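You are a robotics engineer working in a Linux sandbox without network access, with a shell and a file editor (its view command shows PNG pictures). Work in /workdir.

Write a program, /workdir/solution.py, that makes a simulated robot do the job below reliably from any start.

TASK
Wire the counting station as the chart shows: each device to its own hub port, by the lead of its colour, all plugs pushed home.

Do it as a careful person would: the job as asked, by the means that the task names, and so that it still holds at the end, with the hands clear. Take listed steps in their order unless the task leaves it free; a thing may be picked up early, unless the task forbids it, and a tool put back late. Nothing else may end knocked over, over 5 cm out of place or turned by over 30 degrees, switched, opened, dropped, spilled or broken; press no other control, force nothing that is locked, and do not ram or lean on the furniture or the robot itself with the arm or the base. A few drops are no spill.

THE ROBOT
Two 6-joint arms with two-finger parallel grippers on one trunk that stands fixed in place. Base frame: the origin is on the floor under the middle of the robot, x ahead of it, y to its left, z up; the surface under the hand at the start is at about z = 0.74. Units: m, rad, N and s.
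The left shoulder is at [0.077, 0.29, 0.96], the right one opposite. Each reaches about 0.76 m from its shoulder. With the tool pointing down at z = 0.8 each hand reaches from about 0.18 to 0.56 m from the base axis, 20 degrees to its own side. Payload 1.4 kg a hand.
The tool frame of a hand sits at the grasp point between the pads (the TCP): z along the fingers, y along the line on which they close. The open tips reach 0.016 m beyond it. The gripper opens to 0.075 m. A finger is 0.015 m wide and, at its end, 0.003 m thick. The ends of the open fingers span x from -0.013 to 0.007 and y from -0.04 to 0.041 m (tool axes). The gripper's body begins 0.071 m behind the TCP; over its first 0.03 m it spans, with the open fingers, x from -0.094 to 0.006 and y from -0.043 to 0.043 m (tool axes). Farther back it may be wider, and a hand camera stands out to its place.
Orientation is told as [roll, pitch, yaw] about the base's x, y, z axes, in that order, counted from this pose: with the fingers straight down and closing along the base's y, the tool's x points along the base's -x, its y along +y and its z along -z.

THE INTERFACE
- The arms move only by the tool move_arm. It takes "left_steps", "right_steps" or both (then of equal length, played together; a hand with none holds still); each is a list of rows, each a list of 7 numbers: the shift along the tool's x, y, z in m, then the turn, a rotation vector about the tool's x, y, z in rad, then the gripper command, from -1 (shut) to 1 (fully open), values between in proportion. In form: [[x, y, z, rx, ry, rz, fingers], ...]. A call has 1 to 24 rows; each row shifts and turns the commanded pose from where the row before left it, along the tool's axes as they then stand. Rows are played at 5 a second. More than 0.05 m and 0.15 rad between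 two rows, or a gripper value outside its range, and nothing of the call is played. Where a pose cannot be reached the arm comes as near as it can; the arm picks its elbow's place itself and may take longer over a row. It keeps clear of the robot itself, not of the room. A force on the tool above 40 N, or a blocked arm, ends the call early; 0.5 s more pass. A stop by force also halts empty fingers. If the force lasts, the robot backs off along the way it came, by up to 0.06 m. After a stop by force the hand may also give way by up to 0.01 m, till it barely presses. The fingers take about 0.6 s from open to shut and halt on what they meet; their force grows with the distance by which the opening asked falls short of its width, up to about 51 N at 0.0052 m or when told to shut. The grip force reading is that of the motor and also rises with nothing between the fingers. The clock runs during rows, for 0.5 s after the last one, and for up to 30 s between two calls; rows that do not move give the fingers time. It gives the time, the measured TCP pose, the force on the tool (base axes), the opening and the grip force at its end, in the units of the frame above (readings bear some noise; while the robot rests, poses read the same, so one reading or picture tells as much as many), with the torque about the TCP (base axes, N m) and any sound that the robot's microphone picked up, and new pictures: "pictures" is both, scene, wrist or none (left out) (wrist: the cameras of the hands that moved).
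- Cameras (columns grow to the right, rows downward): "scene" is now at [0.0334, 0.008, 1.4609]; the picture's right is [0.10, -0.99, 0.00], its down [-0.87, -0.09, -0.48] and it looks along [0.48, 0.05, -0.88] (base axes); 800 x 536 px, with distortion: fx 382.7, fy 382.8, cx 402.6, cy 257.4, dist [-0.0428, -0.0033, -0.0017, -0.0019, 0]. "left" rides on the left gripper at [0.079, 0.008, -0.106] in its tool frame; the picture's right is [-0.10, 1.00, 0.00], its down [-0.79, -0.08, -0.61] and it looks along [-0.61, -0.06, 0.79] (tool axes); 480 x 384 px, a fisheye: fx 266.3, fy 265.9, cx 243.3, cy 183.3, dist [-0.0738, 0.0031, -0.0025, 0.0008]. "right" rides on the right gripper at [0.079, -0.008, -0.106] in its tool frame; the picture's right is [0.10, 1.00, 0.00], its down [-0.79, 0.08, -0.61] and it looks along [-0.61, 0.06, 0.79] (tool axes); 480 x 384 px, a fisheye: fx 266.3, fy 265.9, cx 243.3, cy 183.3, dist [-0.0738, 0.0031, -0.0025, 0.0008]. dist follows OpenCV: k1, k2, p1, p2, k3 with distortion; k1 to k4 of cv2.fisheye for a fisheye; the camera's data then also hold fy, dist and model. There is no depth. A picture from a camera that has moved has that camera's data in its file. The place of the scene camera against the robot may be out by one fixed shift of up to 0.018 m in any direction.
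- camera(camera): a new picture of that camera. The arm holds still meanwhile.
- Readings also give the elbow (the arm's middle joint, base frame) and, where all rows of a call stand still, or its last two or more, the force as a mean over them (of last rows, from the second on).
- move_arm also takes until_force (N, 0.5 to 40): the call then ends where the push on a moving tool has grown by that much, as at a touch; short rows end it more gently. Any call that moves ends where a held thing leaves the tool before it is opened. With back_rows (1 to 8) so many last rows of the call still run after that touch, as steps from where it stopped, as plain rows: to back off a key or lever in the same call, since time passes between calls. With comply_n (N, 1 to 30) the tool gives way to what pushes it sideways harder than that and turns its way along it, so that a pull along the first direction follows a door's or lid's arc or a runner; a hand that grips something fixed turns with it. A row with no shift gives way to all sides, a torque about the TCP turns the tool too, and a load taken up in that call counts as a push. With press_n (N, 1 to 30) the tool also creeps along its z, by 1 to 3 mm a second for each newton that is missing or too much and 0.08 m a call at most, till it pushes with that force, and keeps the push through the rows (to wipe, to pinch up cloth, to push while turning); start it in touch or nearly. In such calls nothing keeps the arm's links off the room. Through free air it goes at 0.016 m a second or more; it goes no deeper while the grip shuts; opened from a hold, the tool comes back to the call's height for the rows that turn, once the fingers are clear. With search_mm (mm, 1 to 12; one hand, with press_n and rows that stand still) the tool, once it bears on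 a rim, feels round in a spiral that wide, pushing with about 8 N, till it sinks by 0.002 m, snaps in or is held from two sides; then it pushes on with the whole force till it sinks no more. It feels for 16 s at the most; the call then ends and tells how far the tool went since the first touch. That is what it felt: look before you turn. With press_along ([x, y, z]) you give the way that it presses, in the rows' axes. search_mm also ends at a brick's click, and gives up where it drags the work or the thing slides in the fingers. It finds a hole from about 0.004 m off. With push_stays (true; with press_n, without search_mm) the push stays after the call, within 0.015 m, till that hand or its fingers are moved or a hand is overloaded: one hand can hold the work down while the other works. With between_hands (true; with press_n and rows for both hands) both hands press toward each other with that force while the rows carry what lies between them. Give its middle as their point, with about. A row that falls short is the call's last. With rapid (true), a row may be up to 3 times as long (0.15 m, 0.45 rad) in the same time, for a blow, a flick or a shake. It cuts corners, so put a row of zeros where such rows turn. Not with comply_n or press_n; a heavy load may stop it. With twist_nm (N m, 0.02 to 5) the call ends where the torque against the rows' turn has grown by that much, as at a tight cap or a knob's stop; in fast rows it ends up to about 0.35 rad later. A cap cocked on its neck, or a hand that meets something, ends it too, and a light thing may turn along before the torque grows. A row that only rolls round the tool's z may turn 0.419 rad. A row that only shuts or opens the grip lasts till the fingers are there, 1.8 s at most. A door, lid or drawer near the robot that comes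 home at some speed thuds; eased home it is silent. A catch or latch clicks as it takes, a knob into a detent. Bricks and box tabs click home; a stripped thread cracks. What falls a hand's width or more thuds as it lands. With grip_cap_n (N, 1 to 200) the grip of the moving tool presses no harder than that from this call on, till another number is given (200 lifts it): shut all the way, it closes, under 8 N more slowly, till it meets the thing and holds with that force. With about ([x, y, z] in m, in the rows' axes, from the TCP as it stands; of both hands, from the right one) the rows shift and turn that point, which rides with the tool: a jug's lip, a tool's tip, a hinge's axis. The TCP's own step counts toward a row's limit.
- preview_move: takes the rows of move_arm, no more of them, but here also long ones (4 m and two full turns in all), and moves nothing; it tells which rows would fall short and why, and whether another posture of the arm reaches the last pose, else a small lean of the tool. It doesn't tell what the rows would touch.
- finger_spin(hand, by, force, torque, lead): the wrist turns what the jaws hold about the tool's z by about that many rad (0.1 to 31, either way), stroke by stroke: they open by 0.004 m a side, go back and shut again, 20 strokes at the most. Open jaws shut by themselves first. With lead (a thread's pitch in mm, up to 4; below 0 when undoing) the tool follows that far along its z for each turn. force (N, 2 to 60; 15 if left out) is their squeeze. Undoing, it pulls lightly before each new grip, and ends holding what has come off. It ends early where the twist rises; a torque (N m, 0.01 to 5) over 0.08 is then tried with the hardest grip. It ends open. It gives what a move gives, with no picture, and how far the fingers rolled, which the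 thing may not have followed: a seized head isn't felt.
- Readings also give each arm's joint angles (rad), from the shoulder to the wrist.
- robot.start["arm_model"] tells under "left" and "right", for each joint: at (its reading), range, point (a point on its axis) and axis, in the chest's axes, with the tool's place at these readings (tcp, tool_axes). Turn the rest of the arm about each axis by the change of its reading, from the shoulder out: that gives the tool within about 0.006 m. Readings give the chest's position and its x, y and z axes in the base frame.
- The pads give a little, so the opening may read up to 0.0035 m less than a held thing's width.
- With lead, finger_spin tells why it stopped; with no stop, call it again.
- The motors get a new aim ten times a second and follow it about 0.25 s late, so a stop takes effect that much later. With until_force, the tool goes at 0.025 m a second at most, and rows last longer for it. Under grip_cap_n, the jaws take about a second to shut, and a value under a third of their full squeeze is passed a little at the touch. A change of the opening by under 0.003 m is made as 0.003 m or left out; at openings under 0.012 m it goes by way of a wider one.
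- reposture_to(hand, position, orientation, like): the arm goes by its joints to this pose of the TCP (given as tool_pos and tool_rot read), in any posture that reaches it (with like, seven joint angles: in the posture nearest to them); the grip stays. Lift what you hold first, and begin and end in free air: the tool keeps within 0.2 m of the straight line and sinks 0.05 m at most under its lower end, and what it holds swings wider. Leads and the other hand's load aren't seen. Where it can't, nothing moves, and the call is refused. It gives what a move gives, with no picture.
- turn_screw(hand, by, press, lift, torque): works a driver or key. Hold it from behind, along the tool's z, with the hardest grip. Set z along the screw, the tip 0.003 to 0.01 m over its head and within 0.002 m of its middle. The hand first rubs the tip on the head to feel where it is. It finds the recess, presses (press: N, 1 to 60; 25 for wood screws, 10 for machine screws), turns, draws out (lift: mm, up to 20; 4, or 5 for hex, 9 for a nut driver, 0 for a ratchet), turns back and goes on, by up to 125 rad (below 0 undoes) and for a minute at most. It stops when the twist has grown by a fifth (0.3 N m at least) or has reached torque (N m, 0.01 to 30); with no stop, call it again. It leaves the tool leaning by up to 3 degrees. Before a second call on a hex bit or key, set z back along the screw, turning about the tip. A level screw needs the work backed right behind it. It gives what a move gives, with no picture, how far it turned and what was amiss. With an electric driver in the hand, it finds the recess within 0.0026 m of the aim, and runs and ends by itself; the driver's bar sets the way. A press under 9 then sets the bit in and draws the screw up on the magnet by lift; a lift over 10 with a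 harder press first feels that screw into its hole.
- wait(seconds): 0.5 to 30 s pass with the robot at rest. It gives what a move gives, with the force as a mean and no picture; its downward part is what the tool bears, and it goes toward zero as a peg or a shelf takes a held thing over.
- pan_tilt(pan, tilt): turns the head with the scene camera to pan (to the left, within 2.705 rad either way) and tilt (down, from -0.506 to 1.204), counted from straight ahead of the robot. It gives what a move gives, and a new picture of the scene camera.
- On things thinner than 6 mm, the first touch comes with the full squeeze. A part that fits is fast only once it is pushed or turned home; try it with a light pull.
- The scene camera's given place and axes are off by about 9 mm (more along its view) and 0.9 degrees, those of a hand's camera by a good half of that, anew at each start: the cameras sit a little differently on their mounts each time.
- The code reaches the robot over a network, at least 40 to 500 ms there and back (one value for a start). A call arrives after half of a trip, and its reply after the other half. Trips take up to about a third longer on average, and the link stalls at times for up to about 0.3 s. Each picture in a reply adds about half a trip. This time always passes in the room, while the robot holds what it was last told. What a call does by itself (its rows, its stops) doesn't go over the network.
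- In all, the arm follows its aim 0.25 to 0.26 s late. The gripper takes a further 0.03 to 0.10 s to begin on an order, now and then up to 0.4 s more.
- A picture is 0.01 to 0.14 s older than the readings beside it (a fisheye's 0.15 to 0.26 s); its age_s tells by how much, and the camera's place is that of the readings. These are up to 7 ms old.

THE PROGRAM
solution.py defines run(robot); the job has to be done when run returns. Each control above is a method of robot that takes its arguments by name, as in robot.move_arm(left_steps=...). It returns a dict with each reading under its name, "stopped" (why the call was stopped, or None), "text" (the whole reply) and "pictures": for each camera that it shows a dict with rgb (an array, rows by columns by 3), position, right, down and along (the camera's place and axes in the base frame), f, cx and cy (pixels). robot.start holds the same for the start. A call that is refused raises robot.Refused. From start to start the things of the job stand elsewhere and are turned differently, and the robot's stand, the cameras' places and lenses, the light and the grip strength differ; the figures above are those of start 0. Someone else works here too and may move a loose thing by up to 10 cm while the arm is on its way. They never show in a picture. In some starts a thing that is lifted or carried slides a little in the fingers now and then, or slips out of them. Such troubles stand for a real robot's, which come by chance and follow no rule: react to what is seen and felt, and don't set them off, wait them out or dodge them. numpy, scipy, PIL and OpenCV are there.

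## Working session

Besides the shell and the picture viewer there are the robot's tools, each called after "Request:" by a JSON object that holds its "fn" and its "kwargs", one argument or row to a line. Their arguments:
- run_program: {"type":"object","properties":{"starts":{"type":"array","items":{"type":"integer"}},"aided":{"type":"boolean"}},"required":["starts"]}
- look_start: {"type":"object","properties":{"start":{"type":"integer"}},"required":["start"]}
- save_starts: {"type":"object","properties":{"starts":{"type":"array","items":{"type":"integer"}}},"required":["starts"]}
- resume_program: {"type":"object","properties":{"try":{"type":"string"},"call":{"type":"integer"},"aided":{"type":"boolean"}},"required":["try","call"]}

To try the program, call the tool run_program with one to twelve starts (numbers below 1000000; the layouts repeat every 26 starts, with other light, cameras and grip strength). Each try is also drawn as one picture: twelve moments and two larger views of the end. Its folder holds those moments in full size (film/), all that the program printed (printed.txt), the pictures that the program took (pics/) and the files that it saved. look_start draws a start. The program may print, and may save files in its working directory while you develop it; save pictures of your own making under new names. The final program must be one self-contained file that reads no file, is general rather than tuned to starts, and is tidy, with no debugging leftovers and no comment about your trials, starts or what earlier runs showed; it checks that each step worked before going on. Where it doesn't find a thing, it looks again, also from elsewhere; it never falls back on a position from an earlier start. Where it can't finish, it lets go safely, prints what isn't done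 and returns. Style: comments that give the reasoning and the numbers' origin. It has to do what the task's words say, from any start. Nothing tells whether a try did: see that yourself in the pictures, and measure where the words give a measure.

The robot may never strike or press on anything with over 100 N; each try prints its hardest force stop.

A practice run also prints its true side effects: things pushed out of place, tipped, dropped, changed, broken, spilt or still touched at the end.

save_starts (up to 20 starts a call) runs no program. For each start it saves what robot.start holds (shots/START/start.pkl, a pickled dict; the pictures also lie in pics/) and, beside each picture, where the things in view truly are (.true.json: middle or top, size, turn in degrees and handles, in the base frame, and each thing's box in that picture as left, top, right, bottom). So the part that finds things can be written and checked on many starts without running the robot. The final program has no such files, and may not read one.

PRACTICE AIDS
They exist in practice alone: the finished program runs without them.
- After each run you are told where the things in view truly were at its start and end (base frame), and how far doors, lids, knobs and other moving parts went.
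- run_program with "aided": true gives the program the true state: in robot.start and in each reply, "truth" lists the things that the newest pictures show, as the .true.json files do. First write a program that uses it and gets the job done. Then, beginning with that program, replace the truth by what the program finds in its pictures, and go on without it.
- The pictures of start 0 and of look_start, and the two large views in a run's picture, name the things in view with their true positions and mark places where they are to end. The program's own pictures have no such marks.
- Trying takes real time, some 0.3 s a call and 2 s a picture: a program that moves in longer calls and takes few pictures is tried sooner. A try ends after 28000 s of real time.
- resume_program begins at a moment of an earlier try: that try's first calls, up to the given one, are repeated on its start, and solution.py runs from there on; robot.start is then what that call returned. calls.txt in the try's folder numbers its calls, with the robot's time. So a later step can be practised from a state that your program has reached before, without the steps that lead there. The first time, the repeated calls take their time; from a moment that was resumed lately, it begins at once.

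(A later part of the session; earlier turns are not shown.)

```bash
cd /workdir; cat dev/p1_base.py
```

```text
import cv2
import numpy as np
from scipy.ndimage import map_coordinates
from scipy.spatial.transform import Rotation

# ---------------------------------------------------------------------------
# The station. Its frame lies on the table under the middle of the hub's front:
# x runs into the devices, y to the left, z up. The devices are bolted down with
# their fronts in one plane. Sizes are measured from rectified hand pictures.
# ---------------------------------------------------------------------------
TABLE_Z = 0.74
LABEL_SIZE = (0.0397, 0.0408)   # each port sits in a label of its lead's colour
LABEL_DEPTH = 0.0005    # a label's thickness; from above, its upper edge is seen at the back
LABEL_Z = 0.040         # height of a label's middle
PORT_Z = 0.034          # height of a port's middle
PORTS = [               # name, y, the plug that it takes
    ("feeder", 0.3172, "barrel"), ("scale", 0.1806, "jack"),
    ("hub", 0.066, "flat"), ("hub", 0.022, "flat"),
    ("hub", -0.022, "flat"), ("hub", -0.066, "flat"),
    ("scanner", -0.1651, "square"), ("printer", -0.2904, "slim")]
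DEVICES = np.array([    # boxes as x from, x to, y from, y to, height
    (0, 0.10, 0.270, 0.364, 0.066), (-0.003, 0.105, 0.262, 0.372, 0.118),       # feeder and its bowl
    (0, 0.11, 0.125, 0.236, 0.075), (0, 0.07, -0.090, 0.090, 0.066),            # scale, hub
    (0, 0.07, -0.204, -0.126, 0.066), (0.012, 0.068, -0.190, -0.140, 0.142),    # scanner and its head
    (0, 0.11, -0.341, -0.240, 0.066), (0.030, 0.11, -0.340, -0.240, 0.105)])    # printer and its roll
HUES = {"red": (-28, 20), "yellow": (33, 72), "green": (88, 168), "blue": (192, 255)}


class Trouble(Exception):
    """A step did not work; the caller may try it afresh."""


# ---------------------------------------------------------------------------
# Poses: 4 x 4 matrices. A twist is a shift followed by a rotation vector.
# ---------------------------------------------------------------------------
def turn(vector):
    return cv2.Rodrigues(np.asarray(vector, float))[0]


def rotvec(matrix):
    return Rotation.from_matrix(matrix).as_rotvec()


def pose(rotation=np.eye(3), place=(0, 0, 0)):
    out = np.eye(4)
    out[:3, :3], out[:3, 3] = rotation, place
    return out


def shift(x, y, z):
    return pose(place=(x, y, z))


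def inverse(frame):
    return pose(frame[:3, :3].T, -frame[:3, :3].T @ frame[:3, 3])


def apply(frame, points):
    return np.asarray(points, float) @ frame[:3, :3].T + frame[:3, 3]


def twist_pose(twist):
    return pose(turn(twist[3:]), twist[:3])


def pose_twist(frame):
    return np.r_[frame[:3, 3], rotvec(frame[:3, :3])]


def euler(roll, pitch, yaw):
    return turn([0, 0, yaw]) @ turn([0, pitch, 0]) @ turn([roll, 0, 0])


def hand_axes(roll, pitch, yaw):
    return euler(roll, pitch, yaw) @ np.diag([-1.0, 1.0, -1.0])


def heading(frame):
    return np.arctan2(frame[1, 0], frame[0, 0])


def wrap(angle):
    return (angle + np.pi) % (2 * np.pi) - np.pi


def unit(vectors):
    return vectors / (np.linalg.norm(vectors, axis=-1, keepdims=True) + 1e-12)


# ---------------------------------------------------------------------------
# Pictures
# ---------------------------------------------------------------------------
def sample(image, pixels):
    """Bilinear values of a one-channel image; 0 outside of it."""
    return map_coordinates(image, [pixels[..., 1], pixels[..., 0]], order=1)


class View:
    """One picture with its lens, its colour masks and its camera's pose."""

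    def __init__(self, picture):
        self.lens = picture
        axes = np.array([picture["right"], picture["down"], picture["along"]]).T
        self.told = pose(Rotation.from_matrix(axes).as_matrix(), picture["position"])
        self.pose = self.told
        rgb = picture["rgb"].astype(np.float32)
        # Most of what is in view is grey, which gives the camera's colour cast.
        top, low = rgb.max(2), rgb.min(2)
        grey = rgb[(top > 60) & (top < 240) & (top - low < 0.3 * top)]
        if len(grey):
            rgb /= np.median(grey / grey.mean(1, keepdims=True), axis=0)
        self.rgb = rgb
        smooth = cv2.GaussianBlur(rgb, (0, 0), 0.6)
        hue, saturation, self.value = cv2.split(cv2.cvtColor(smooth / 255, cv2.COLOR_RGB2HSV))
        vivid = (saturation > 0.36) & (saturation * self.value > 0.085)
        self.masks = {colour: (vivid & ((hue - a) % 360 < b - a)).astype(np.float32)
                      for colour, (a, b) in HUES.items()}

    def pixels(self, points):
        """Where points given in the camera's own frame appear."""
        lens, (x, y, z) = self.lens, np.moveaxis(np.asarray(points, float), -1, 0)
        d = lens["dist"]
        if lens["model"] == "fisheye":
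            radius = np.hypot(x, y) + 1e-12
            angle = np.arctan2(radius, z)
            scale = angle * np.polyval([d[3], d[2], d[1], d[0], 1], np.minimum(angle, 1.6) ** 2) / radius
            u, v = x * scale, y * scale
        else:
            x, y = x / z, y / z
            r2 = np.minimum(x * x + y * y, 2.5)
            scale = np.polyval([d[4], d[1], d[0], 1], r2)
            u = x * scale + 2 * d[2] * x * y + d[3] * (r2 + 2 * x * x)
            v = y * scale + d[2] * (r2 + 2 * y * y) + 2 * d[3] * x * y
        return np.stack([lens["f"] * u + lens["cx"], lens["fy"] * v + lens["cy"]], -1)

    def project(self, points):
        return self.pixels(apply(inverse(self.pose), points))

    def on_level(self, pixels, height):
        """The points at that height which these pixels show."""
        lens = self.lens
        matrix = np.array([[lens["f"], 0, lens["cx"]], [0, lens["fy"], lens["cy"]], [0, 0, 1]])
        undo = cv2.fisheye.undistortPoints if lens["model"] == "fisheye" else cv2.undistortPoints
        flat = undo(np.asarray(pixels, float).reshape(-1, 1, 2), matrix, np.array(lens["dist"], float))
        rays = np.c_[flat[:, 0], np.ones(len(flat))] @ self.pose[:3, :3].T
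        return self.pose[:3, 3] + rays * (height - self.pose[2, 3]) / rays[:, 2:]

    def sees(self, pixels, margin=3):
        rows, columns = self.value.shape
        return np.all((pixels > margin) & (pixels < [columns - 1 - margin, rows - 1 - margin]), axis=-1)

    def edges(self, mask, pixels, normals, reach):
        """How far along each normal the mask ends, to a part of a pixel; NaN for no edge."""
        steps = np.arange(-reach - 1, reach + 1.01, 0.5)
        inside = sample(mask, pixels[:, None] + steps[:, None] * normals[:, None]) > 0.5
        distance = np.where(inside[:, :-1] & ~inside[:, 1:], np.abs(steps[:-1]), np.inf)
        coarse = steps[distance.argmin(1)]
        # The edge lies where the colour is half way from the inner to the outer one.
        fine = coarse[:, None] + np.arange(-2.25, 2.3, 0.25)
        line = pixels[:, None] + fine[..., None] * normals[:, None]
        colours = np.stack([sample(self.rgb[..., c], line) for c in range(3)], -1)
        contrast = colours[:, 0] - colours[:, -1]
        power = (contrast ** 2).sum(1)
        share = ((colours - colours[:, -1:]) * contrast[:, None]).sum(2) / (power[:, None] + 1e-6)
        found = fine[:, 0] + 0.25 * (np.clip(share, 0, 1).sum(1) - 0.5)
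        good = np.isfinite(distance.min(1)) & (power > 20 ** 2) & self.sees(line[:, 0]) & self.sees(line[:, -1])
        return np.where(good, found, np.nan)


def slopes(function, steps):
    """Numerical Jacobian of a function of a vector at zero, and its value there."""
    value = function(np.zeros(len(steps)))
    return np.stack([(function(row) - value) / h for row, h in zip(np.diag(steps), steps)], -1), value


TWIST_STEPS = np.array([1e-5] * 3 + [1e-4] * 3)


# ---------------------------------------------------------------------------
# The labels, as marks that tell where a camera truly is
# ---------------------------------------------------------------------------
class Station:
    def __init__(self, frame, colours):
        self.frame = frame          # in the robot's base frame, as the head camera has it
        self.colours = colours      # of the labels, in the order of PORTS
        along = np.linspace(-0.4, 0.4, 13)
        rim = [(t, s / 2, 0, s) for s in (1, -1) for t in along] + [(s / 2, t, s, 0) for s in (1, -1) for t in along]
        rim = np.array(rim)
        self.rims = [np.c_[(rim[:, 1] + 0.5) * LABEL_DEPTH, [y, LABEL_Z] + rim[:, :2] * LABEL_SIZE]
                     for _, y, _ in PORTS]
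        self.outward = np.c_[0 * rim[:, 0], rim[:, 2:]]

    def align(self, view):
        """Swing the camera until the labels fall on their colours; good to a few pixels."""
        masks = {colour: cv2.GaussianBlur(mask, (0, 0), 2) for colour, mask in view.masks.items()}
        rims = np.array(self.rims)[:, ::3]
        points = apply(inverse(view.pose), np.stack([rims - 0.006 * self.outward[::3],
                                                     rims + 0.006 * self.outward[::3]], 1))
        best = np.zeros(3)
        for spacing, count in ((0.03, (6, 6, 2)), (0.01, (3, 3, 5))):
            grid = np.stack(np.meshgrid(*[np.arange(-n, n + 1) for n in count]), -1).reshape(-1, 3)
            swings = best + grid * spacing
            pixels = view.pixels(np.einsum("lspi,nij->lsnpj", points, Rotation.from_rotvec(swings).as_matrix()))
            score = sum(sample(masks[colour], at[0]).sum(1) - 0.5 * sample(masks[colour], at[1]).sum(1)
                        for colour, at in zip(self.colours, pixels))
            best = swings[score.argmax()]
        view.pose = view.pose @ pose(turn(best))

    def locate(self, view, doubt, hidden=None):
        """Fit view.pose to the labels' edges, given the covariance of its present value.

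        Returns what the picture alone says about the pose (information matrix and
        gradient), and the number of edge points that agree.
        """
        expected, prior = view.pose, np.linalg.inv(doubt)
        spread = view.lens["f"] * np.sqrt(np.trace(doubt[:3, :3]) / 0.18 ** 2 + np.trace(doubt[3:, 3:]))
        if spread > 14:
            self.align(view)
        for reach in ((9, 6, 3, 2) if spread > 4 else (5, 3, 2)):
            points, targets, normals = [np.zeros((0, 3))], [np.zeros((0, 2))], [np.zeros((0, 2))]
            for colour, rim in zip(self.colours, self.rims):
                pixels = view.project(rim)
                if np.ptp(pixels, axis=0).min() < 7 or not view.sees(pixels).any():
                    continue
                tangent = unit(view.project(rim + 1e-3 * np.cross(self.outward, [1, 0, 0])) - pixels)
                normal = tangent[:, ::-1] * [1, -1]
                normal *= np.sign(((pixels - pixels.mean(0)) * normal).sum(1))[:, None]
                found = view.edges(view.masks[colour], pixels, normal, reach)
                good = np.isfinite(found)
                if hidden is not None:
                    good &= sample(hidden, pixels) < 0.5
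                points.append(rim[good])
                targets.append((pixels + found[:, None] * normal)[good])
                normals.append(normal[good])
            points, targets, normals = map(np.concatenate, (points, targets, normals))
            if len(points) < 20:
                view.pose = expected
                return np.zeros((6, 6)), np.zeros(6), 0
            for _ in range(3):
                jacobian, miss = slopes(lambda twist: (
                    (view.pixels(apply(inverse(view.pose @ twist_pose(twist)), points)) - targets) * normals).sum(1),
                    TWIST_STEPS)
                # Neighbouring edge points err together, so each counts as good to 0.6 px only.
                weight = 1 / (1 + (miss / (0.25 * reach)) ** 2) / 0.6 ** 2
                information, gradient = jacobian.T @ (weight[:, None] * jacobian), jacobian.T @ (weight * miss)
                step = -np.linalg.solve(information + prior,
                                        gradient + prior @ pose_twist(inverse(expected) @ view.pose))
                view.pose = view.pose @ twist_pose(step)
        return information, gradient + information @ step, int((np.abs(miss) < 0.8).sum())


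def find_station(view):
    """The station in a head picture: the row of label-sized patches with the ports' spacing."""
    patches = []
    for colour, mask in view.masks.items():
        solid = cv2.morphologyEx(cv2.morphologyEx(mask, cv2.MORPH_CLOSE, np.ones((3, 3))),
                                 cv2.MORPH_OPEN, np.ones((4, 4)))
        for outline in cv2.findContours(solid.astype(np.uint8), cv2.RETR_EXTERNAL, cv2.CHAIN_APPROX_NONE)[0]:
            points = view.on_level(outline[:, 0], TABLE_Z + LABEL_Z)[:, :2]
            if 0.025 < np.ptp(points[:, 1]) < 0.06 and np.ptp(points[:, 0]) < 0.06:
                patches.append((colour, (points.min(0) + points.max(0)) / 2))
    places = np.array([place for _, place in patches]).reshape(-1, 2)
    offsets = np.array([y for _, y, _ in PORTS])
    best = (np.inf, None, None)
    for place in places:
        for offset in offsets:
            for yaw in np.arange(-0.4, 0.41, 0.02):
                left = np.array([-np.sin(yaw), np.cos(yaw)])
                gaps = np.linalg.norm((place + np.outer(offsets - offset, left))[:, None] - places, axis=2)
                cost = np.minimum(gaps.min(1), 0.02).sum()
                if cost < best[0]:
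                    best = (cost, pose(euler(0, 0, yaw), [*(place - offset * left), TABLE_Z]), gaps)
    _, frame, gaps = best
    if frame is None or (gaps.min(1) < 0.016).sum() < 6:
        return None
    # A label's colour is the one that fills most of it, even if a lead runs across.
    view.pose = inverse(frame) @ view.told
    spots = np.stack(np.meshgrid([0], *[np.linspace(-0.012, 0.012, 7)] * 2), -1).reshape(-1, 3)
    colours = [max(HUES, key=lambda c: sample(view.masks[c], view.project(spots + [0, y, LABEL_Z])).sum())
               for y in offsets]
    if not sorted(colours[2:6]) == sorted(colours[:2] + colours[6:]) == sorted(HUES):
        return None
    station = Station(frame, colours)
    station.locate(view, HEAD_DOUBT)
    return station


HEAD_DOUBT = np.diag([0.01] * 3 + [0.012] * 3) ** 2    # the head camera's told pose: about 1 cm and 0.7 degrees
```

```bash
cd /workdir; cat dev/p2_arm.py
```

```text
# ---------------------------------------------------------------------------
# An arm. Its readings are degrees off, mostly by a fixed error in each joint, by
# sag and by play. Every hand picture that shows labels refines a model of these
# errors, so that poses can be given and read in the station's frame.
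# ---------------------------------------------------------------------------
JOINTS = [0, 1, 3, 4, 5, 6]     # the readings list seven; the third is a dummy
OPEN_WIDTH = 0.075
PLAY = 0.0025                   # half the play in the base joint, rad
OFFSETS, SAG, LAG, MOUNT, STAND = slice(0, 6), slice(6, 12), 12, slice(13, 19), slice(19, 25)
USUAL_ERRORS = np.r_[np.zeros(6), 0, 0.009, 0.002, 0.03, 0.06, 0, PLAY, np.zeros(12)]
ERROR_SPREAD = np.r_[0.015, 0.015, 0.015, 0.05, 0.05, 0.07,         # joint zeros, rad
                     1e-6, 0.01, 0.01, 0.06, 0.06, 0.06,            # sag, rad for each m of lever
                     0.001,                                         # play
                     [0.004] * 3, [0.006] * 3,                      # hand camera on its mount
                     0.015, 0.015, 0.003, 0.004, 0.003, 0.015]      # robot against the station
STIFFNESS = np.array([80, 80, 80, 10, 10, 10])      # N m for each rad that a joint trails its command
JOINT_SCATTER = np.array([0.001, 0.0007, 0.001, 0.002, 0.002, 0.002])   # what the model leaves, rad
FINGERTIPS = np.array([[0.005, 0.039, 0.016], [0.005, -0.039, 0.016]])  # the open fingers' ends, as the camera sees them


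def twists_at(frame, axes, points):
    """Columns: how the frame moves, in its own axes, for a turn about each of these lines."""
    back = frame[:3, :3].T
    return np.vstack([back @ np.cross(axes, frame[:3, 3] - points).T, back @ axes.T])


class Arm:
    def __init__(self, robot, side, log):
        self.robot, self.side = robot, side
        self.sign = 1 if side == "left" else -1
        model, start = robot.start["arm_model"][side], robot.start
        chest = pose(np.array(start["chest axes"], float).T, start["chest position"])
        self.home = np.array(model["at"])[JOINTS]
        self.limits = np.array(model["range"])[JOINTS]
        self.points = apply(chest, np.array(model["point"])[JOINTS])
        self.axes = unit(np.array(model["axis"])[JOINTS] @ chest[:3, :3].T)
        self.tool = chest @ pose(Rotation.from_matrix(np.array(model["tool_axes"]).T).as_matrix(), model["tcp"])
        self.errors = USUAL_ERRORS.copy()
        self.covariance = np.diag(ERROR_SPREAD ** 2)
        self.sightings, self.tip_sightings = [], ([], [])
        self.station = None
        self.base = np.eye(4)       # the base frame in the station's
        self.local = np.eye(4)      # what the last picture showed beyond the model
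        self.joints, self.slack = self.home, 0.0
        self.note(start)
        self.command = self.read
        self.opening = self.width
        self.log = log

    # -- kinematics ---------------------------------------------------------
    def chain(self, joints):
        """The tool's pose in the base frame, and the joints' axes and points."""
        frame, axes, points = np.eye(4), [], []
        for axis, point, angle in zip(self.axes, self.points, joints - self.home):
            axes.append(frame[:3, :3] @ axis)
            points.append(apply(frame, point))
            rotation = turn(axis * angle)
            frame = frame @ pose(rotation, point - rotation @ point)
        return frame @ self.tool, np.array(axes), np.array(points)

    def true_chain(self, joints, slack):
        """As chain, with the errors and in the station's frame; also each joint's lever for sag."""
        tool, axes, points = self.chain(joints)
        down, hand = [0, 0, -1], apply(tool, [-0.035, 0, -0.11])
        levers = (axes * np.cross(hand - points, down)).sum(1)
        levers[:3] += (axes[:3] * np.cross(points[3] - points[:3], down)).sum(1)
        true = joints + self.errors[OFFSETS] + self.errors[SAG] * levers
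        true[0] -= self.errors[LAG] * slack
        stand = twist_pose(self.errors[STAND]) @ self.base
        true_tool, axes, points = self.chain(true)
        return stand @ true_tool, axes @ stand[:3, :3].T, apply(stand, points), levers, tool

    def solve(self, goal, joints=None, margin=0.03):
        """Joint readings at which the tool truly is at the goal; None if it is out of reach."""
        joints = self.joints if joints is None else joints
        goal = inverse(self.local) @ goal
        for _ in range(40):
            tool, axes, points, _, _ = self.true_chain(joints, self.slack)
            miss = pose_twist(inverse(tool) @ goal)
            if np.abs(miss).max() < 5e-5:
                return joints
            jacobian = twists_at(tool, axes, points)
            step = np.linalg.solve(jacobian.T @ jacobian + 1e-5 * np.eye(6), jacobian.T @ miss)
            moved = np.clip(joints + step * min(1, 0.5 / np.abs(step).max()),
                            self.limits[:, 0] + margin, self.limits[:, 1] - margin)
            if np.abs(moved - joints).max() < 1e-5:
                break
            joints = moved
        return None

    def reaches(self, *goals, margin=0.08):
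        joints = self.home
        for goal in goals:
            joints = self.solve(goal, joints, margin)
            if joints is None:
                return False
        return True

    # -- readings -----------------------------------------------------------
    def note(self, reply):
        side = self.side
        joints = np.array(reply[side + "_joint angles"])[JOINTS]
        self.slack = np.clip(self.slack + (joints[0] - self.joints[0]) / PLAY, -1, 1)
        self.joints = joints
        self.read = pose(hand_axes(*reply[side + "_tool_rot"]), reply[side + "_tool_pos"])
        self.width = reply[side + "_width"]
        self.force = self.base[:3, :3] @ reply[side + "_force"]

    @property
    def pose(self):
        true, _, _, _, told = self.true_chain(self.joints, self.slack)
        return self.local @ true @ inverse(told) @ self.read

    def camera_model(self, joints, slack, told_camera):
        """The camera's modelled pose, its Jacobian in the errors, and the scatter around it."""
        true, axes, points, levers, told = self.true_chain(joints, slack)
        camera = true @ inverse(told) @ told_camera @ twist_pose(self.errors[MOUNT])
        by_joint = twists_at(camera, axes, points)
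        jacobian = np.c_[by_joint, by_joint * levers, -slack * by_joint[:, 0], np.eye(6),
                         np.vstack([camera[:3, :3].T, np.zeros((3, 3))]),
                         twists_at(camera, np.eye(3), np.zeros((3, 3)))]
        scatter = (by_joint * JOINT_SCATTER ** 2) @ by_joint.T + np.diag([2e-4] * 3 + [5e-4] * 3) ** 2
        return camera, jacobian, scatter

    def look(self, reply=None, hidden=None):
        """A hand picture, located against the labels. The model learns from it."""
        reply = reply or self.robot.camera(camera=self.side)
        view = View(reply["pictures"][self.side])
        state = (self.joints, self.slack, view.told)
        self.told_mount = inverse(self.read) @ view.told
        view.pose, jacobian, scatter = self.camera_model(*state)
        doubt = jacobian @ self.covariance @ jacobian.T + scatter
        information, gradient, view.marks = self.station.locate(view, doubt, hidden and hidden(view))
        if view.marks >= 25:
            keep = np.eye(6) - information @ np.linalg.inv(information + np.linalg.inv(scatter))
            self.sightings.append((state, view.pose, keep @ information, keep @ gradient))
            self.calibrate()
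            self.local = view.pose @ inverse(self.camera_model(*state)[0])
        else:
            view.pose = self.local @ self.camera_model(*state)[0]
        self.log("look", self, view)
        return view

    @property
    def mount(self):
        """The camera in the tool's frame."""
        return self.told_mount @ twist_pose(self.errors[MOUNT])

    def note_fingertips(self, view):
        """Find the open fingers' ends against the table: they tie the camera to the tool."""
        grid = np.stack(np.meshgrid(*[np.arange(-30, 30, 0.25)] * 2), -1)
        for tip, sightings in zip(FINGERTIPS, self.tip_sightings):
            expected, behind = view.pixels(apply(inverse(self.mount), [tip, tip - [0, 0, 0.01]]))
            if not -0.24 < view.on_level(expected, 0)[0, 0] < -0.03:
                continue
            ahead = unit(expected - behind)
            pixels = expected + grid[..., :1] * ahead + grid[..., 1:] * ahead[::-1] * [1, -1]
            value = sample(view.value, pixels)
            dark, bright = np.percentile(value, 2), np.median(value[:, -40:])
            _, parts = cv2.connectedComponents((value < 0.55 * dark + 0.45 * bright).astype(np.uint8))
            finger = parts == np.bincount(parts[:, 0], minlength=2)[1:].argmax() + 1
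            widths = finger.sum(0)
            end = int((widths > 4).sum())
            # A finger is a narrow wedge; anything else is dark background that merged with it.
            if bright > 1.7 * dark and 50 < end < 225 and 12 < widths[end - 16] < 44 > widths[end - 48] / 1.7:
                sightings.append(pixels[int(round(np.nonzero(finger[:, end - 16:end])[0].mean())), end])
        self.eye = view
        self.calibrate()

    def fingertip_pixels(self):
        """The ends' places in the picture, once two sightings of each agree."""
        places = []
        for sightings in map(np.array, self.tip_sightings):
            agreeing = [sightings[np.linalg.norm(sightings - one, axis=1) < 1.5] for one in sightings]
            if max(map(len, agreeing), default=0) < 2:
                return None
            places.append(max(agreeing, key=len).mean(0))
        return np.array(places)

    def calibrate(self):
        """Least squares of the arm's errors over all pictures so far."""
        tips = self.fingertip_pixels()
        for _ in range(3 if len(self.sightings) < 8 else 1):
            information = np.diag(ERROR_SPREAD ** -2.0)
            gradient = information @ (self.errors - USUAL_ERRORS)
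            for state, seen, weight, slope in self.sightings:
                camera, jacobian, _ = self.camera_model(*state)
                miss = pose_twist(inverse(seen) @ camera)
                trust = 1 / (1 + miss @ weight @ miss / 30)     # pictures in contact or amiss count less
                information += trust * jacobian.T @ weight @ jacobian
                gradient += trust * jacobian.T @ (weight @ miss + slope)
            if tips is not None:
                jacobian, miss = slopes(lambda twist: (self.eye.pixels(
                    apply(inverse(self.mount @ twist_pose(twist)), FINGERTIPS)) - tips).ravel() / 0.5, TWIST_STEPS)
                information[MOUNT, MOUNT] += jacobian.T @ jacobian
                gradient[MOUNT] += jacobian.T @ miss
            self.covariance = np.linalg.inv(information)
            self.errors = self.errors - self.covariance @ gradient

    # -- motion -------------------------------------------------------------
    def play(self, rows, picture=False, **options):
        """Send rows of (shift, turn) at the present opening, and follow the commanded pose."""
        grip = float(np.clip(2 * self.opening / OPEN_WIDTH - 1, -1, 1))
        for first in range(0, len(rows), 24):
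            part, last = rows[first:first + 24], first + 24 >= len(rows)
            reply = self.robot.move_arm(**{self.side + "_steps": [[*map(float, row), grip] for row in part]},
                                        pictures="wrist" if picture and last else "none", **options)
            self.note(reply)
            for row in part:
                self.command = self.command @ twist_pose(np.asarray(row, float))
            self.log("move", self, reply)
            # After a stop, or where the robot steered by force, it goes on from where it is.
            short = "out of reach" in reply["text"]
            if reply["stopped"] or short or "press_n" in options:
                self.command = self.read
                if short:
                    raise Trouble(f"the {self.side} arm fell short")
                break
        return reply

    def rows_to(self, commands, speed):
        rows, now = [], self.command
        for goal in commands:
            travel, swing = goal[:3, 3] - now[:3, 3], rotvec(now[:3, :3].T @ goal[:3, :3])
            count = int(max(np.linalg.norm(travel) / min(speed / 5, 0.048),
                            np.linalg.norm(swing) / min(speed * 0.9, 0.14)) + 1)
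            for _ in range(count):
                rows.append(np.r_[now[:3, :3].T @ travel, swing] / count)
                now = now @ twist_pose(rows[-1])
        return rows

    def command_for(self, goal, push=None):
        """The pose to command; push is a force and its point in the tool, for which the joints are wound up."""
        joints = self.solve(goal)
        if joints is None:
            joints = self.solve(goal, self.home)
        if joints is None:
            raise Trouble(f"the {self.side} hand cannot reach {goal[:3, 3].round(3)}")
        if push is not None:
            tool, axes, points, _, _ = self.true_chain(joints, self.slack)
            joints = joints + np.cross(axes, apply(tool, push[1]) - points) @ push[0] / STIFFNESS
        return self.chain(joints)[0]

    def move(self, *goals, speed=0.2, rest=0, picture=False, **options):
        """Go through true poses in straight lines; speed in m/s."""
        rows = self.rows_to([self.command_for(goal) for goal in goals], speed)
        return self.play(rows + [np.zeros(6)] * (rest + picture), picture, **options)

    def grip(self, opening, rest=1, **options):
        self.opening = opening
        return self.play([np.zeros(6)] * rest, **options)

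    def settle(self, goal, tolerance=0.0006, tries=5):
        """Friction leaves the tool millimetres off: add what is missing to the command."""
        for _ in range(tries):
            miss = pose_twist(inverse(self.pose) @ goal)
            if np.linalg.norm(miss[:3]) < tolerance and np.linalg.norm(miss[3:]) < 0.02:
                return True
            self.play(self.rows_to([self.command @ twist_pose(0.8 * miss)], 0.05))
        return False

    def park(self):
        """Up and out to the side, clear of the head camera's view and of the other arm."""
        self.local = np.eye(4)
        above = self.command.copy()
        above[2, 3] = max(above[2, 3], TABLE_Z + 0.17)
        aside = pose(hand_axes(0, -0.3, 0), [0.22, 0.47 * self.sign, TABLE_Z + 0.25])
        self.play(self.rows_to([above, aside], 0.24))
```

```bash
cd /workdir; cat dev/p3_plug.py
```

```text
# ---------------------------------------------------------------------------
# Plugs. A plug's frame lies in the middle of its body's front, which is flush
# with the device once it is home; x runs along the metal tip, z is up in the port.
# ---------------------------------------------------------------------------
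BODY, CONE = 0.028, 0.009    # lengths of every plug's body and of the cone behind it


class Shape:
    """A rounded body with a metal tip before it and a cone for the cable behind it (sizes in mm)."""

    def __init__(self, width, height, corner, tip, tip_width, tip_height):
        self.width, self.height, self.tip = np.array([width, height, tip]) / 1000
        self.round = width == height
        angles = np.radians([a + 90 * quarter for quarter in range(4) for a in (0, 30, 60, 90)])
        ring = np.c_[np.cos(angles), np.sin(angles)]
        centres = np.repeat([[1, 1], [-1, 1], [-1, -1], [1, -1]], 4, 0) * [width / 2 - corner, height / 2 - corner]
        self.body = np.array([[x, *point] for bend in np.radians([0, 45, 90])
                              for x in (corner * (np.sin(bend) - 1), corner * (1 - np.sin(bend)) - 1000 * BODY)
                              for point in centres + ring * corner * np.cos(bend)]) / 1000
        self.cone = np.array([[x, *(point * radius)] for point in ring
                              for x, radius in ((-BODY, 0.004), (-BODY - CONE, 0.0026))])
        self.cable = np.array([[x, *(point * radius)] for point in ring
                               for x, radius in ((-BODY - CONE, 0.0023), (-BODY - CONE - 0.012, 0.005))])
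        self.stub = np.array([[x, *(point * 0.0018)] for point in ring for x in (-BODY - CONE, -BODY - CONE - 0.014)])
        self.metal = np.array([[x, y * tip_width / 2, z * tip_height / 2]
                               for x in (0, tip) for y in (1, -1) for z in (1, -1)]) / 1000
        self.middle = np.array([-BODY / 2, 0, 0])


SHAPES = {"flat": Shape(16.8, 9.4, 1.9, 9, 12, 4.5), "square": Shape(14.8, 11.9, 1.9, 13, 12, 8),
          "slim": Shape(12.7, 7.8, 1.6, 7, 8.3, 2.6), "barrel": Shape(10.7, 10.7, 3.5, 9, 5.5, 5.5),
          "jack": Shape(9.7, 9.7, 3.1, 14, 3.5, 3.5)}


def hull(pixels):
    """Indices of the convex outline of these pixels."""
    return cv2.convexHull(pixels.astype(np.float32), returnPoints=False)[:, 0]


def depth_inside(pixels, outline):
    """How far inside the convex outline of a set of points each pixel is; below 0 outside."""
    corners = outline[hull(outline)]
    sides = unit(np.roll(corners, -1, 0) - corners)
    gaps = pixels[:, None] - corners
    return (sides[:, 0] * gaps[..., 1] - sides[:, 1] * gaps[..., 0]).min(1)


def paint(canvas, pixels, value=1.0):
    cv2.fillConvexPoly(canvas, np.round(pixels[hull(pixels)] * 16).astype(np.int32), value, cv2.LINE_8, 4)


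class Plug:
    def __init__(self, colour, kind, frame):
        self.colour, self.kind, self.frame = colour, kind, frame
        self.shape = SHAPES[kind]
        self.fill = self.score = 0.0    # share and area (mm2) of its silhouette that showed its colour
        self.rivals = []        # other readings of the same spot in that picture
        self.match = 0.0        # share of its outline that the last picture bore out

    @property
    def middle(self):
        return apply(self.frame, self.shape.middle)

    @property
    def on_edge(self):
        return not self.shape.round and abs(self.frame[2, 2]) < 0.7

    def outline(self, view):
        """Points of the plug's frame on its coloured outline, with their pixels and outward normals."""
        shape = self.shape
        body, cone, cable, metal = (view.project(apply(self.frame, part))
                                    for part in (shape.body, shape.cone, shape.cable, shape.metal))
        from_front = apply(inverse(self.frame), view.pose[:3, 3])[0] > 0
        found = []
        for part, pixels, covers in ((shape.body, body, [cone, cable] + [metal] * bool(from_front)),
                                     (shape.cone, cone, [body, cable])):
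            order = hull(pixels)
            order = np.r_[order, order[0]]
            sides = np.diff(pixels[order], axis=0)
            run = np.r_[0, np.cumsum(np.linalg.norm(sides, axis=1))]
            stations = np.arange(0.5, run[-1], 1.5)
            points = np.stack([np.interp(stations, run, column) for column in part[order].T], 1)
            at = view.project(apply(self.frame, points))
            normals = unit(sides[np.searchsorted(run, stations) - 1])[:, ::-1] * [1, -1]
            free = np.all([depth_inside(at, cover) < -1.2 for cover in covers], axis=0)
            found.append((points[free], at[free], normals[free]))
        return [np.concatenate(columns) for columns in zip(*found)]

    def fit(self, view, spread, reaches=(5, 3, 2, 2), pivot=None):
        """Refine the pose on the colour's edges; spread is its doubt, as a twist about the pivot."""
        centre = shift(*(self.shape.middle if pivot is None else pivot))
        expected, prior = self.frame @ centre, np.diag(np.asarray(spread, float) ** -2)
        for reach in reaches:
            points, pixels, normals = self.outline(view)
            found = view.edges(view.masks[self.colour], pixels, normals, reach)
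            good = np.isfinite(found)
            if good.sum() < 8:
                self.match = 0.0
                return self
            points, normals = points[good] - centre[:3, 3], normals[good]
            targets = pixels[good] + found[good, None] * normals
            for _ in range(2):
                now = self.frame @ centre
                jacobian, miss = slopes(lambda twist: (
                    (view.project(apply(now @ twist_pose(twist), points)) - targets) * normals).sum(1), TWIST_STEPS)
                weight = 1 / (1 + (miss / (0.3 * reach)) ** 2) / 0.7 ** 2
                step = -np.linalg.solve(jacobian.T @ (weight[:, None] * jacobian) + prior,
                                        jacobian.T @ (weight * miss) + prior @ pose_twist(inverse(expected) @ now))
                self.frame = now @ twist_pose(step) @ inverse(centre)
        self.match = np.exp(-((miss + jacobian @ step) / 0.9) ** 2).sum() / len(good)
        return self


def lying(colour, kind, middle, yaw, on_edge=False):
    shape = SHAPES[kind]
    height = shape.width if on_edge else shape.height
    frame = pose(euler(on_edge * np.pi / 2, 0, yaw), [middle[0], middle[1], height / 2])
    return Plug(colour, kind, frame @ shift(*-shape.middle))


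def device_mask(view):
    """The pixels that show devices: their labels have the plugs' colours."""
    canvas = np.zeros(view.value.shape, np.float32)
    for x0, x1, y0, y1, height in DEVICES:
        cuts = np.linspace(y0, y1, 7)       # in slices, since a fisheye bends long edges
        for a, b in zip(cuts, cuts[1:]):
            paint(canvas, view.project([[x, y, z] for x in (x0, x1) for y in (a, b) for z in (0.008, height)]))
    return canvas


def search(view, colour, kinds, hidden, area):
    """The plugs of a colour that lie in an area (x from, x to, y from, y to), the clearest first."""
    signed = (2 * view.masks[colour] - 1) * (1 - hidden)
    # Seen from above in 2 mm cells, a plug is a spot that is thicker than the 4 mm cable.
    grid = np.stack(np.meshgrid(np.arange(area[0], area[1], 0.002), np.arange(area[2], area[3], 0.002), [0.005]), -1)
    grid = grid[:, :, 0]
    thickness = cv2.GaussianBlur(sample(np.maximum(signed, 0), view.project(grid)), (0, 0), 2.2)
    found = []
    for _ in range(6):
        peak = np.unravel_index(thickness.argmax(), thickness.shape)
        if thickness[peak] < 0.5:
            break
        thickness[np.linalg.norm(grid - grid[peak], axis=2) < 0.016] = 0
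        found += match_at(view, signed, colour, kinds, grid[peak])
    found.sort(key=lambda plug: -plug.score)
    plugs = []
    for plug in found:
        same = [other for other in plugs if np.linalg.norm(other.middle - plug.middle) < 0.013]
        if same:
            same[0].rivals.append(plug)
        elif plug.fill > 0.5:
            plugs.append(plug)
    return plugs


def match_at(view, signed, colour, kinds, spot):
    """For each kind and way of lying, the plug near the spot whose silhouette covers the most colour."""
    centre = view.project(spot)
    scale = np.linalg.norm(view.project(spot + 0.001 * view.pose[:3, 0]) - centre)      # px for a mm
    zoom, half, slack = 1.5 / scale, 68, 15     # work at 1.5 px for a mm
    patch = cv2.warpAffine(signed, np.array([[zoom, 0, half + slack - zoom * centre[0]],
                                             [0, zoom, half + slack - zoom * centre[1]]]), (2 * (half + slack) + 1,) * 2)

    def trial(kind, on_edge, middle, yaw):
        plug = lying(colour, kind, middle, yaw, on_edge)
        origin = view.project(plug.middle)
        canvas = np.zeros((2 * half + 1,) * 2, np.float32)
        # The cone and the first of the cable tell the back from the front.
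        for part, weight in ((plug.shape.stub, 0.6), (plug.shape.cone, 1), (plug.shape.body, 1)):
            paint(canvas, (view.project(apply(plug.frame, part)) - origin) * zoom + half, weight)
        _, covered, _, at = cv2.minMaxLoc(cv2.matchTemplate(patch, canvas, cv2.TM_CCORR))
        middle = view.on_level(centre + (np.array(at) - slack) / zoom, plug.middle[2])[0]
        return covered, covered / canvas.sum(), middle, yaw

    plugs = []
    for kind in kinds:
        for on_edge in (False, True)[:2 - SHAPES[kind].round]:
            rough = max((trial(kind, on_edge, spot, yaw) for yaw in np.radians(np.arange(0, 360, 15))),
                        key=lambda result: result[0])
            for back in (0, np.pi):
                covered, fill, middle, yaw = max((trial(kind, on_edge, rough[2], rough[3] + back + change)
                                                  for change in (-0.12, 0, 0.12)), key=lambda result: result[0])
                plug = lying(colour, kind, middle, yaw, on_edge).fit(view, LYING_SPREAD, (3, 2, 2))
                # Standing on edge is the rarer way to lie, so it has to be clearly better.
                plug.fill, plug.score = fill, covered / 1.5 ** 2 * (0.6 + 0.4 * plug.match) * (1 - 0.06 * on_edge)
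                plugs.append(plug)
    return plugs


LYING_SPREAD = [0.004, 0.004, 0.001, 0.01, 0.01, 0.1]
```

```bash
cd /workdir; cat dev/harness.py; cat tmp/exp_insert.py; cat tmp/det.py; cat tmp/sheet.py
```

```text
import sys,pickle,time,traceback
sys.path.insert(0,'/workdir/dev')
import sol
from sol import *
np.set_printoptions(linewidth=200,suppress=True)
REC=[]
VERB=True
STD=[h+k for h in ('left_','right_') for k in ('tool_pos','tool_rot','force','ft_torque','width','finger_force','joint angles','elbow')]+['chest position','chest axes','head pan, tilt']
def show(P):
    R=P[:3,:3]@np.diag([-1.,1,-1]);return '%s %s'%((P[:3,3]*1000).round(1),np.degrees(Rotation.from_matrix(R).as_euler('xyz')).round(1))
def log(kind,arm,x):
    if kind=='look':
        REC.append(dict(kind='look',joints=arm.joints,slack=arm.slack,read=arm.read,side=arm.side,pic=x.lens,pose=x.pose.copy(),tool=arm.pose,mount=arm.mount,width=arm.width,marks=x.marks,errors=arm.errors.copy()))
        if VERB: print('  look',len(REC)-1,arm.side,'marks',x.marks,'local',(pose_twist(inverse(arm.pose)@arm.local@arm.pose)*1000).round(1))
    else:
        REC.append(dict(kind='move',side=arm.side,t=x['t'],joints=arm.joints,read=arm.read,command=arm.command,force=arm.force,width=arm.width,wrench=np.r_[x[arm.side+'_force'],x[arm.side+'_ft_torque']]))
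        if not VERB: return
        extra=[l for l in x['text'].split('\n') if ': ' not in l or l.split(': ')[0] not in x]
        if extra: print('  TEXT',extra)
        print('  %.1f'%x['t'],arm.side[0],show(arm.pose),'lag',((arm.read[:3,3]-arm.command[:3,3])*1000).round(1),'F',arm.force.round(1),'w',arm.width,x['stopped'] or '',*[ '%s=%s'%(k,x[k]) for k in x if k not in ('stopped','text','t','pictures','truth') and k not in STD and 'allow a turn' not in k])
def setup(robot,sides=('left','right')):
    arms={h:Arm(robot,h,log) for h in ('left','right')}
    for a in arms.values(): a.opening=OPEN_WIDTH;a.park()
    v=View(robot.camera(camera='scene')['pictures']['scene']);S=find_station(v)
    REC.append(dict(kind='scene',pic=v.lens,pose=v.pose.copy()))
    for h,a in arms.items():
        a.station=S;a.base=inverse(S.frame)
        if h not in sides: continue
        s=a.sign
        for x,y,z,p,w in ((-.13,.14,.13,-.5,-.2),(-.13,.22,.07,-.55,-.9),(-.07,.05,.05,-.65,0),(-.12,.0,.06,-.4,.8),(-.11,.06,.11,-.1,0)):
            a.local=np.eye(4)
            vv=a.look(a.move(pose(hand_axes(0,p,w*s),[x,y*s,z]),picture=True));a.note_fingertips(vv)
        print('tips',[np.round(t,1).tolist() for t in a.tip_sightings],a.fingertip_pixels());print(np.degrees(a.errors[:13]).round(2),(a.errors[13:]*1000).round(1))
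        a.park()
    return arms,S,v
def save(**k):
    pickle.dump((REC,k),open('rec.pkl','wb'))
def true_plugs(reply,S,arm):
    W=twist_pose(arm.errors[STAND])@arm.base
    return {t['name']:(apply(W,t['centre']),t['yaw'],t['tilt']) for t in reply['truth'] if 'plug' in t['name']}
NIMG=[0]
def overlay(view,plugs,name,centre=None,Z=5,W=130,H=110,pts=None):
    u=view.project(plugs[0].middle if centre is None else centre)
    x0,y0=int(u[0]-W/2),int(u[1]-H/2)
    im=cv2.getRectSubPix(view.lens['rgb'],(W,H),(x0+(W-1)/2,y0+(H-1)/2))
    im=cv2.resize(im[:,:,::-1],None,fx=Z,fy=Z,interpolation=cv2.INTER_CUBIC)
    f=lambda px:((px-[x0,y0]+0.5)*Z-0.5)
    for p in plugs:
        for q in f(p.outline(view)[1]): cv2.circle(im,tuple(np.round(q).astype(int)),1,(255,255,255),-1)
        m=view.project(apply(p.frame,p.shape.metal));cv2.polylines(im,[np.round(f(m[hull(m)])).astype(np.int32)],True,(255,0,255),1)
    if pts is not None:
        for q in f(view.project(pts)): cv2.circle(im,tuple(np.round(q).astype(int)),2,(0,255,255),-1)
    im=np.ascontiguousarray(im[::-1,::-1]) if view.lens['model']=='fisheye' else im
    cv2.putText(im,'%d %s'%(NIMG[0],name),(5,18),0,0.6,(0,255,255),2)
    cv2.imwrite('ov_%03d.jpg'%NIMG[0],im);NIMG[0]+=1
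def showp(P):
    return '%s %s'%((P[:3,3]*1000).round(1),np.degrees(Rotation.from_matrix(P[:3,:3]).as_euler('xyz')).round(1))
import sys; sys.path.insert(0,'/workdir/dev')
from harness import *
import harness
PITCH=-0.6
def coarse(v,p,R=18):
    bb=None
    pts=np.r_[p.shape.body[::3]*[0.9,.8,.8]+[-.0014,0,0],p.shape.cone*[1,.5,.5]]
    for dx in np.arange(-R,R+1,1.5):
        for dy in np.arange(-R,R+1,1.5):
            q=shift(dx/1000,dy/1000,0)@p.frame
            s=sample(v.masks[p.colour],v.project(apply(q,pts))).sum()
            if bb is None or s>bb[0]: bb=(s,q)
    p.frame=bb[1]
def pick(a,robot,S,name,y0,reverse=False):
    r=robot.camera(camera='scene');c,yaw,_=true_plugs(r,S,a)[name]
    yaw=np.radians(yaw+90)-heading(S.frame)
    if np.cos(yaw-np.radians(y0))<0: yaw+=np.pi
    col,kind,_=name.split();p=lying(col,kind,c,yaw)
    def grasp(p):
        R=hand_axes(0,PITCH,heading(p.frame)+np.pi*reverse);tip=apply(p.frame,[-0.014 if reverse else -0.019,0,0]);tip[2]=0.001
        return pose(R,tip-R@[0.005,0,0.016])
    a.opening=p.shape.width+0.013
    G=grasp(p);vv=a.look(a.move(shift(0,0,0.1)@G,shift(0,0,0.03)@G,picture=True));coarse(vv,p);p.fit(vv,[.005,.005,.001,.01,.01,.1],(6,4,3,2,2));print('plug',showp(p.frame),p.match)
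    G=grasp(p);a.move(shift(0,0,0.012)@G,speed=0.1);a.settle(shift(0,0,0.012)@G,0.0015,2);vv=a.look();p.fit(vv,[.003,.003,.001,.01,.01,.1]);print('plug',showp(p.frame),p.match)
    G=grasp(p);print('G',show(G));a.move(shift(0,0,-0.002)@G,speed=0.04);vv=a.look();p.fit(vv,[.003,.003,.001,.01,.01,.1]);print('plug',showp(p.frame),p.match);overlay(vv,[p],'down')
    a.grip(0,rest=3)
    held=inverse(a.pose)@p.frame;print('held',showp(held))
    e=Rotation.from_matrix(held[:3,:3]);x=held[:3,0]*[1,0,1];x=unit(x);y=np.array([0,np.sign(held[1,1]),0]);held=pose(np.c_[x,y,np.cross(x,y)],held[:3,3]*[1,0,1])
    vv=a.look(a.move(shift(0,0,0.03)@G,speed=0.08,picture=True));p.frame=a.pose@held;p.fit(vv,[.001,.001,.001,.02,.02,.02]);overlay(vv,[p],'lift');held=inverse(a.pose)@p.frame;print('held',showp(held),p.match)
    return p,held
def insert(a,p,held,port):
    T=shift(0,PORTS[port][1],PORT_Z);L=p.shape.tip
    tip=apply(held,[L,0,0]);H=inverse(held)
    vv=a.look(a.move(shift(-0.045,0.033*a.sign,0.0)@T@H,speed=0.1,picture=True));p.frame=a.pose@held;p.fit(vv,[.001,.001,.001,.02,.02,.02]);overlay(vv,[p],'measure');held=inverse(a.pose)@p.frame;print('held',showp(held),p.match)
    H=inverse(held);off=np.zeros(3)
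    at=lambda d,f=0:a.command_for(shift(*(off+[d-L,0,0]))@T@H,(np.array([f,0,0]),apply(held,[L,0,0])))
    def where(): 
        p.frame=a.pose@held;return apply(p.frame,[L,0,0])-T[:3,3]
    vv=a.look(a.play(a.rows_to([at(-0.02),at(-0.006)],0.05)+[np.zeros(6)],True));e=where();print('standoff',(e*1000).round(1));off[1:]-=0.7*e[1:]
    for k in range(8):
        a.play(a.rows_to([at(-0.012)],0.08)+a.rows_to([at(-0.012)],0.08)[:0])
        r=a.play(a.rows_to([at(-0.002),at(0.004,1)],0.015)+[np.zeros(6)],True);vv=a.look(r);e=where();print('peck',k,(e*1000).round(1),showp(p.frame));overlay(vv,[p],'peck',pts=apply(T,[[0,y*.0065,z*.00275] for y in (1,-1) for z in (1,-1)]))
        if e[0]>0.0025 or abs(e[1:]).max()<0.0006: break
        off[1:]-=0.7*e[1:]
    else:
        raise Trouble('no')
    for d,f in ((0.004,2),(0.004,3.5),(0.004,5),(L,5),(L,6),(L,9),(L,12),(L,16),(L,20),(L,24),(L,0),(L,-3),(L,0)):
        r=a.play(a.rows_to([at(d,f)],0.04)+[np.zeros(6)],True);vv=a.look(r);e=where();print('push',f,(e*1000).round(1),showp(p.frame))
    overlay(vv,[p],'home?')
    r=a.grip(p.shape.width+0.008,picture=True,rest=2);vv=a.look(r);p.frame=T;overlay(vv,[p],'open')
    vv=a.look(a.move(shift(-0.01,0,0.03)@a.pose,speed=0.05,picture=True));overlay(vv,[p],'up')
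    a.move(shift(-0.03,0,0.06)@a.pose)
def run(robot):
  try:
    harness.VERB=False
    arms,S,v=setup(robot)
    harness.VERB=True
    for h,name,y0,port in (('left','red flat plug',-90,5),('right','red square plug',0,6)):
        a=arms[h];p,held=pick(a,robot,S,name,y0);insert(a,p,held,port);a.park()
    robot.camera(camera='scene')
  finally:
    save(start={k:v for k,v in robot.start.items() if k!='pictures'})
import sys,pickle,time,json; sys.path.insert(0,'/workdir/dev')
from sol import *
np.set_printoptions(linewidth=200,suppress=True)
K={'red':['flat','square'],'blue':['flat','jack'],'green':['flat','barrel'],'yellow':['flat','slim']}
def desc(p): return '%s%s(%4.0f,%4.0f,%4.0f) s%.0f f%.2f m%.2f'%(p.kind,'^' if p.on_edge else '',*(p.middle[:2]*1000),np.degrees(heading(p.frame)),p.score,p.fill,p.match)
for run in ('008_start1','008_start2','009_start3'):
    REC,k=pickle.load(open('runs/%s/rec.pkl'%run,'rb'))
    r=[r for r in REC if r['kind']=='scene'][0];v=View(r['pic']);v.pose=r['pose'];h=device_mask(v)
    print(run)
    for c in K:
        t=time.time();P=search(v,c,K[c],h,(-0.26,0.14,-0.62,0.62))
        for p in P: print('  ',c,desc(p),' | ',' | '.join(desc(q) for q in p.rivals[:2]))
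        print('   t %.2f'%(time.time()-t))
REC,k=pickle.load(open('runs/005_start3/rec.pkl','rb'))
for r in REC:
    if 'name' in r:
        v=View(r['pic']);v.pose=r['pose'];c=r['name'].split()[0];x,y=r['c'][:2];h=device_mask(v)
        t=time.time();P=search(v,c,K[c],h,(x-.07,x+.07,y-.07,y+.07));print(r['name'],'%.2f'%(time.time()-t))
        for p in P: print('  ',c,desc(p),' | ',' | '.join(desc(q) for q in p.rivals[:2]))
import sys,glob,cv2,numpy as np
d=sys.argv[1];a=int(sys.argv[2]) if len(sys.argv)>2 else 0;b=int(sys.argv[3]) if len(sys.argv)>3 else a+12
n=int(sys.argv[4]) if len(sys.argv)>4 else 4
F=sorted(glob.glob('/workdir/runs/%s/ov_*.jpg'%d))[a:b]
w=1600//n;h=w*11//13
T=[cv2.resize(cv2.imread(f),(w,h),interpolation=cv2.INTER_AREA) for f in F]
while len(T)%n: T.append(T[0]*0)
cv2.imwrite('/workdir/tmp/a.png',np.vstack([np.hstack(T[i:i+n]) for i in range(0,len(T),n)]))
```

View /workdir/start0/pics/000_scene.png

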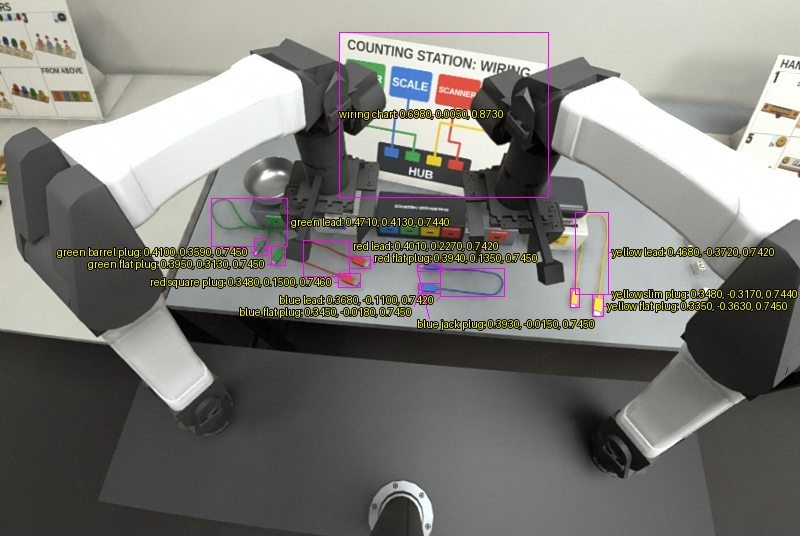

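```bash
cd /workdir; ls runs/012_start3 runs/012_start3/pics | head -60; cat shots/0/pics/000_scene.true.json | head -c 3000; ls shots/0 shots/0/pics
```

```text
runs/012_start3:
calls.txt
film
film.png
ov_000.jpg
ov_001.jpg
ov_002.jpg
ov_003.jpg
ov_004.jpg
ov_005.jpg
ov_006.jpg
ov_007.jpg
ov_008.jpg
ov_009.jpg
ov_010.jpg
ov_011.jpg
ov_012.jpg
ov_013.jpg
pics
printed.txt
rec.pkl
solution.py

runs/012_start3/pics:
000_left.json
000_left.png
000_right.json
000_right.png
000_scene.json
000_scene.png
003_scene.json
003_scene.png
004_left.json
004_left.png
005_left.json
005_left.png
007_left.json
007_left.png
008_left.json
008_left.png
009_left.json
009_left.png
012_right.json
012_right.png
014_right.json
014_right.png
015_right.json
015_right.png
016_right.json
016_right.png
018_right.json
018_right.png
021_scene.json
021_scene.png
022_left.json
022_left.png
027_left.json
027_left.png
029_left.json
029_left.png
{"time_s": 0.0, "things": [{"name": "green lead", "centre": [0.471, 0.413, 0.744], "corners": [[0.506, 0.507, 0.742], [0.414, 0.306, 0.745], [0.432, 0.304, 0.744], [0.532, 0.488, 0.742]], "top_z": 0.752, "box": [211, 198, 287, 246]}, {"name": "green flat plug", "centre": [0.395, 0.313, 0.745], "size": [0.017, 0.01, 0.046], "yaw": 71.0, "tilt": 90, "foot_top_z": [0.74, 0.749], "box": [271, 246, 285, 265]}, {"name": "green barrel plug", "centre": [0.41, 0.359, 0.745], "size": [0.011, 0.011, 0.046], "yaw": 71.0, "tilt": 90, "foot_top_z": [0.74, 0.751], "box": [254, 238, 267, 255]}, {"name": "blue lead", "centre": [0.368, -0.11, 0.742], "corners": [[0.393, -0.039, 0.745], [0.345, -0.039, 0.745], [0.348, -0.16, 0.742], [0.383, -0.166, 0.742]], "top_z": 0.745, "box": [440, 268, 504, 296]}, {"name": "blue flat plug", "centre": [0.345, -0.018, 0.745], "size": [0.017, 0.01, 0.046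], "yaw": 0.0, "tilt": 90, "foot_top_z": [0.74, 0.749], "box": [418, 283, 440, 293]}, {"name": "blue jack plug", "centre": [0.393, -0.015, 0.745], "size": [0.01, 0.01, 0.051], "yaw": 0.0, "tilt": 90, "foot_top_z": [0.74, 0.75], "box": [417, 264, 441, 271]}, {"name": "red lead", "centre": [0.401, 0.227, 0.742], "corners": [[0.399, 0.282, 0.742], [0.356, 0.171, 0.746], [0.401, 0.155, 0.745], [0.433, 0.272, 0.742]], "top_z": 0.746, "box": [303, 240, 349, 276]}, {"name": "red flat plug", "centre": [0.394, 0.135, 0.745], "size": [0.017, 0.01, 0.046], "yaw": 160.0, "tilt": 90, "foot_top_z": [0.74, 0.749], "box": [349, 256, 370, 268]}, {"name": "red square plug", "centre": [0.348, 0.15, 0.746], "size": [0.015, 0.012, 0.05], "yaw": 160.0, "tilt": 90, "foot_top_z": [0.74, 0.752], "box": [338, 273, 360, 287]}, {"name": "yellow lead", "centre": [0.468, -0.372, 0.742], "corners": [[0.367, -0.321, 0.744], [0.356, -0.368, 0.745], [0.554, -0.41, 0.742], [0.562, -0.373, 0.742]], "top_z": 0.745, "box": [575, 212, 608, 294]}, {"name": "yellow flat plug", "centre": [0.335, -0.363, 0.745], "size": [0.017, 0.01, 0.046], "yaw": 76.0, "tilt": 90, "foot_top_z": [0.74, 0.749], "box": [592, 294, 603, 316]}, {"name": "yellow slim plug", "centre": [0.348, -0.317, 0.744], "size": [0.013, 0.008, 0.044], "yaw": 76.0, "tilt": 90, "foot_top_z": [0.74, 0.748], "box": [570, 288, 579, 307]}, {"name": "wiring chart", "centre": [0.698, 0.005, 0.873], "size": [0.42, 0.193, 0.265], "yaw": -100.0, "tilt": 0, "foot_top_z": [0.74, 1.005], "box": [339, 32, 548, 197]}]}shots/0:
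pics
start.pkl

shots/0/pics:
000_left.json
000_left.png
000_left.true.json
000_right.json
000_right.png
000_right.true.json
000_scene.json
000_scene.png
000_scene.true.json
```

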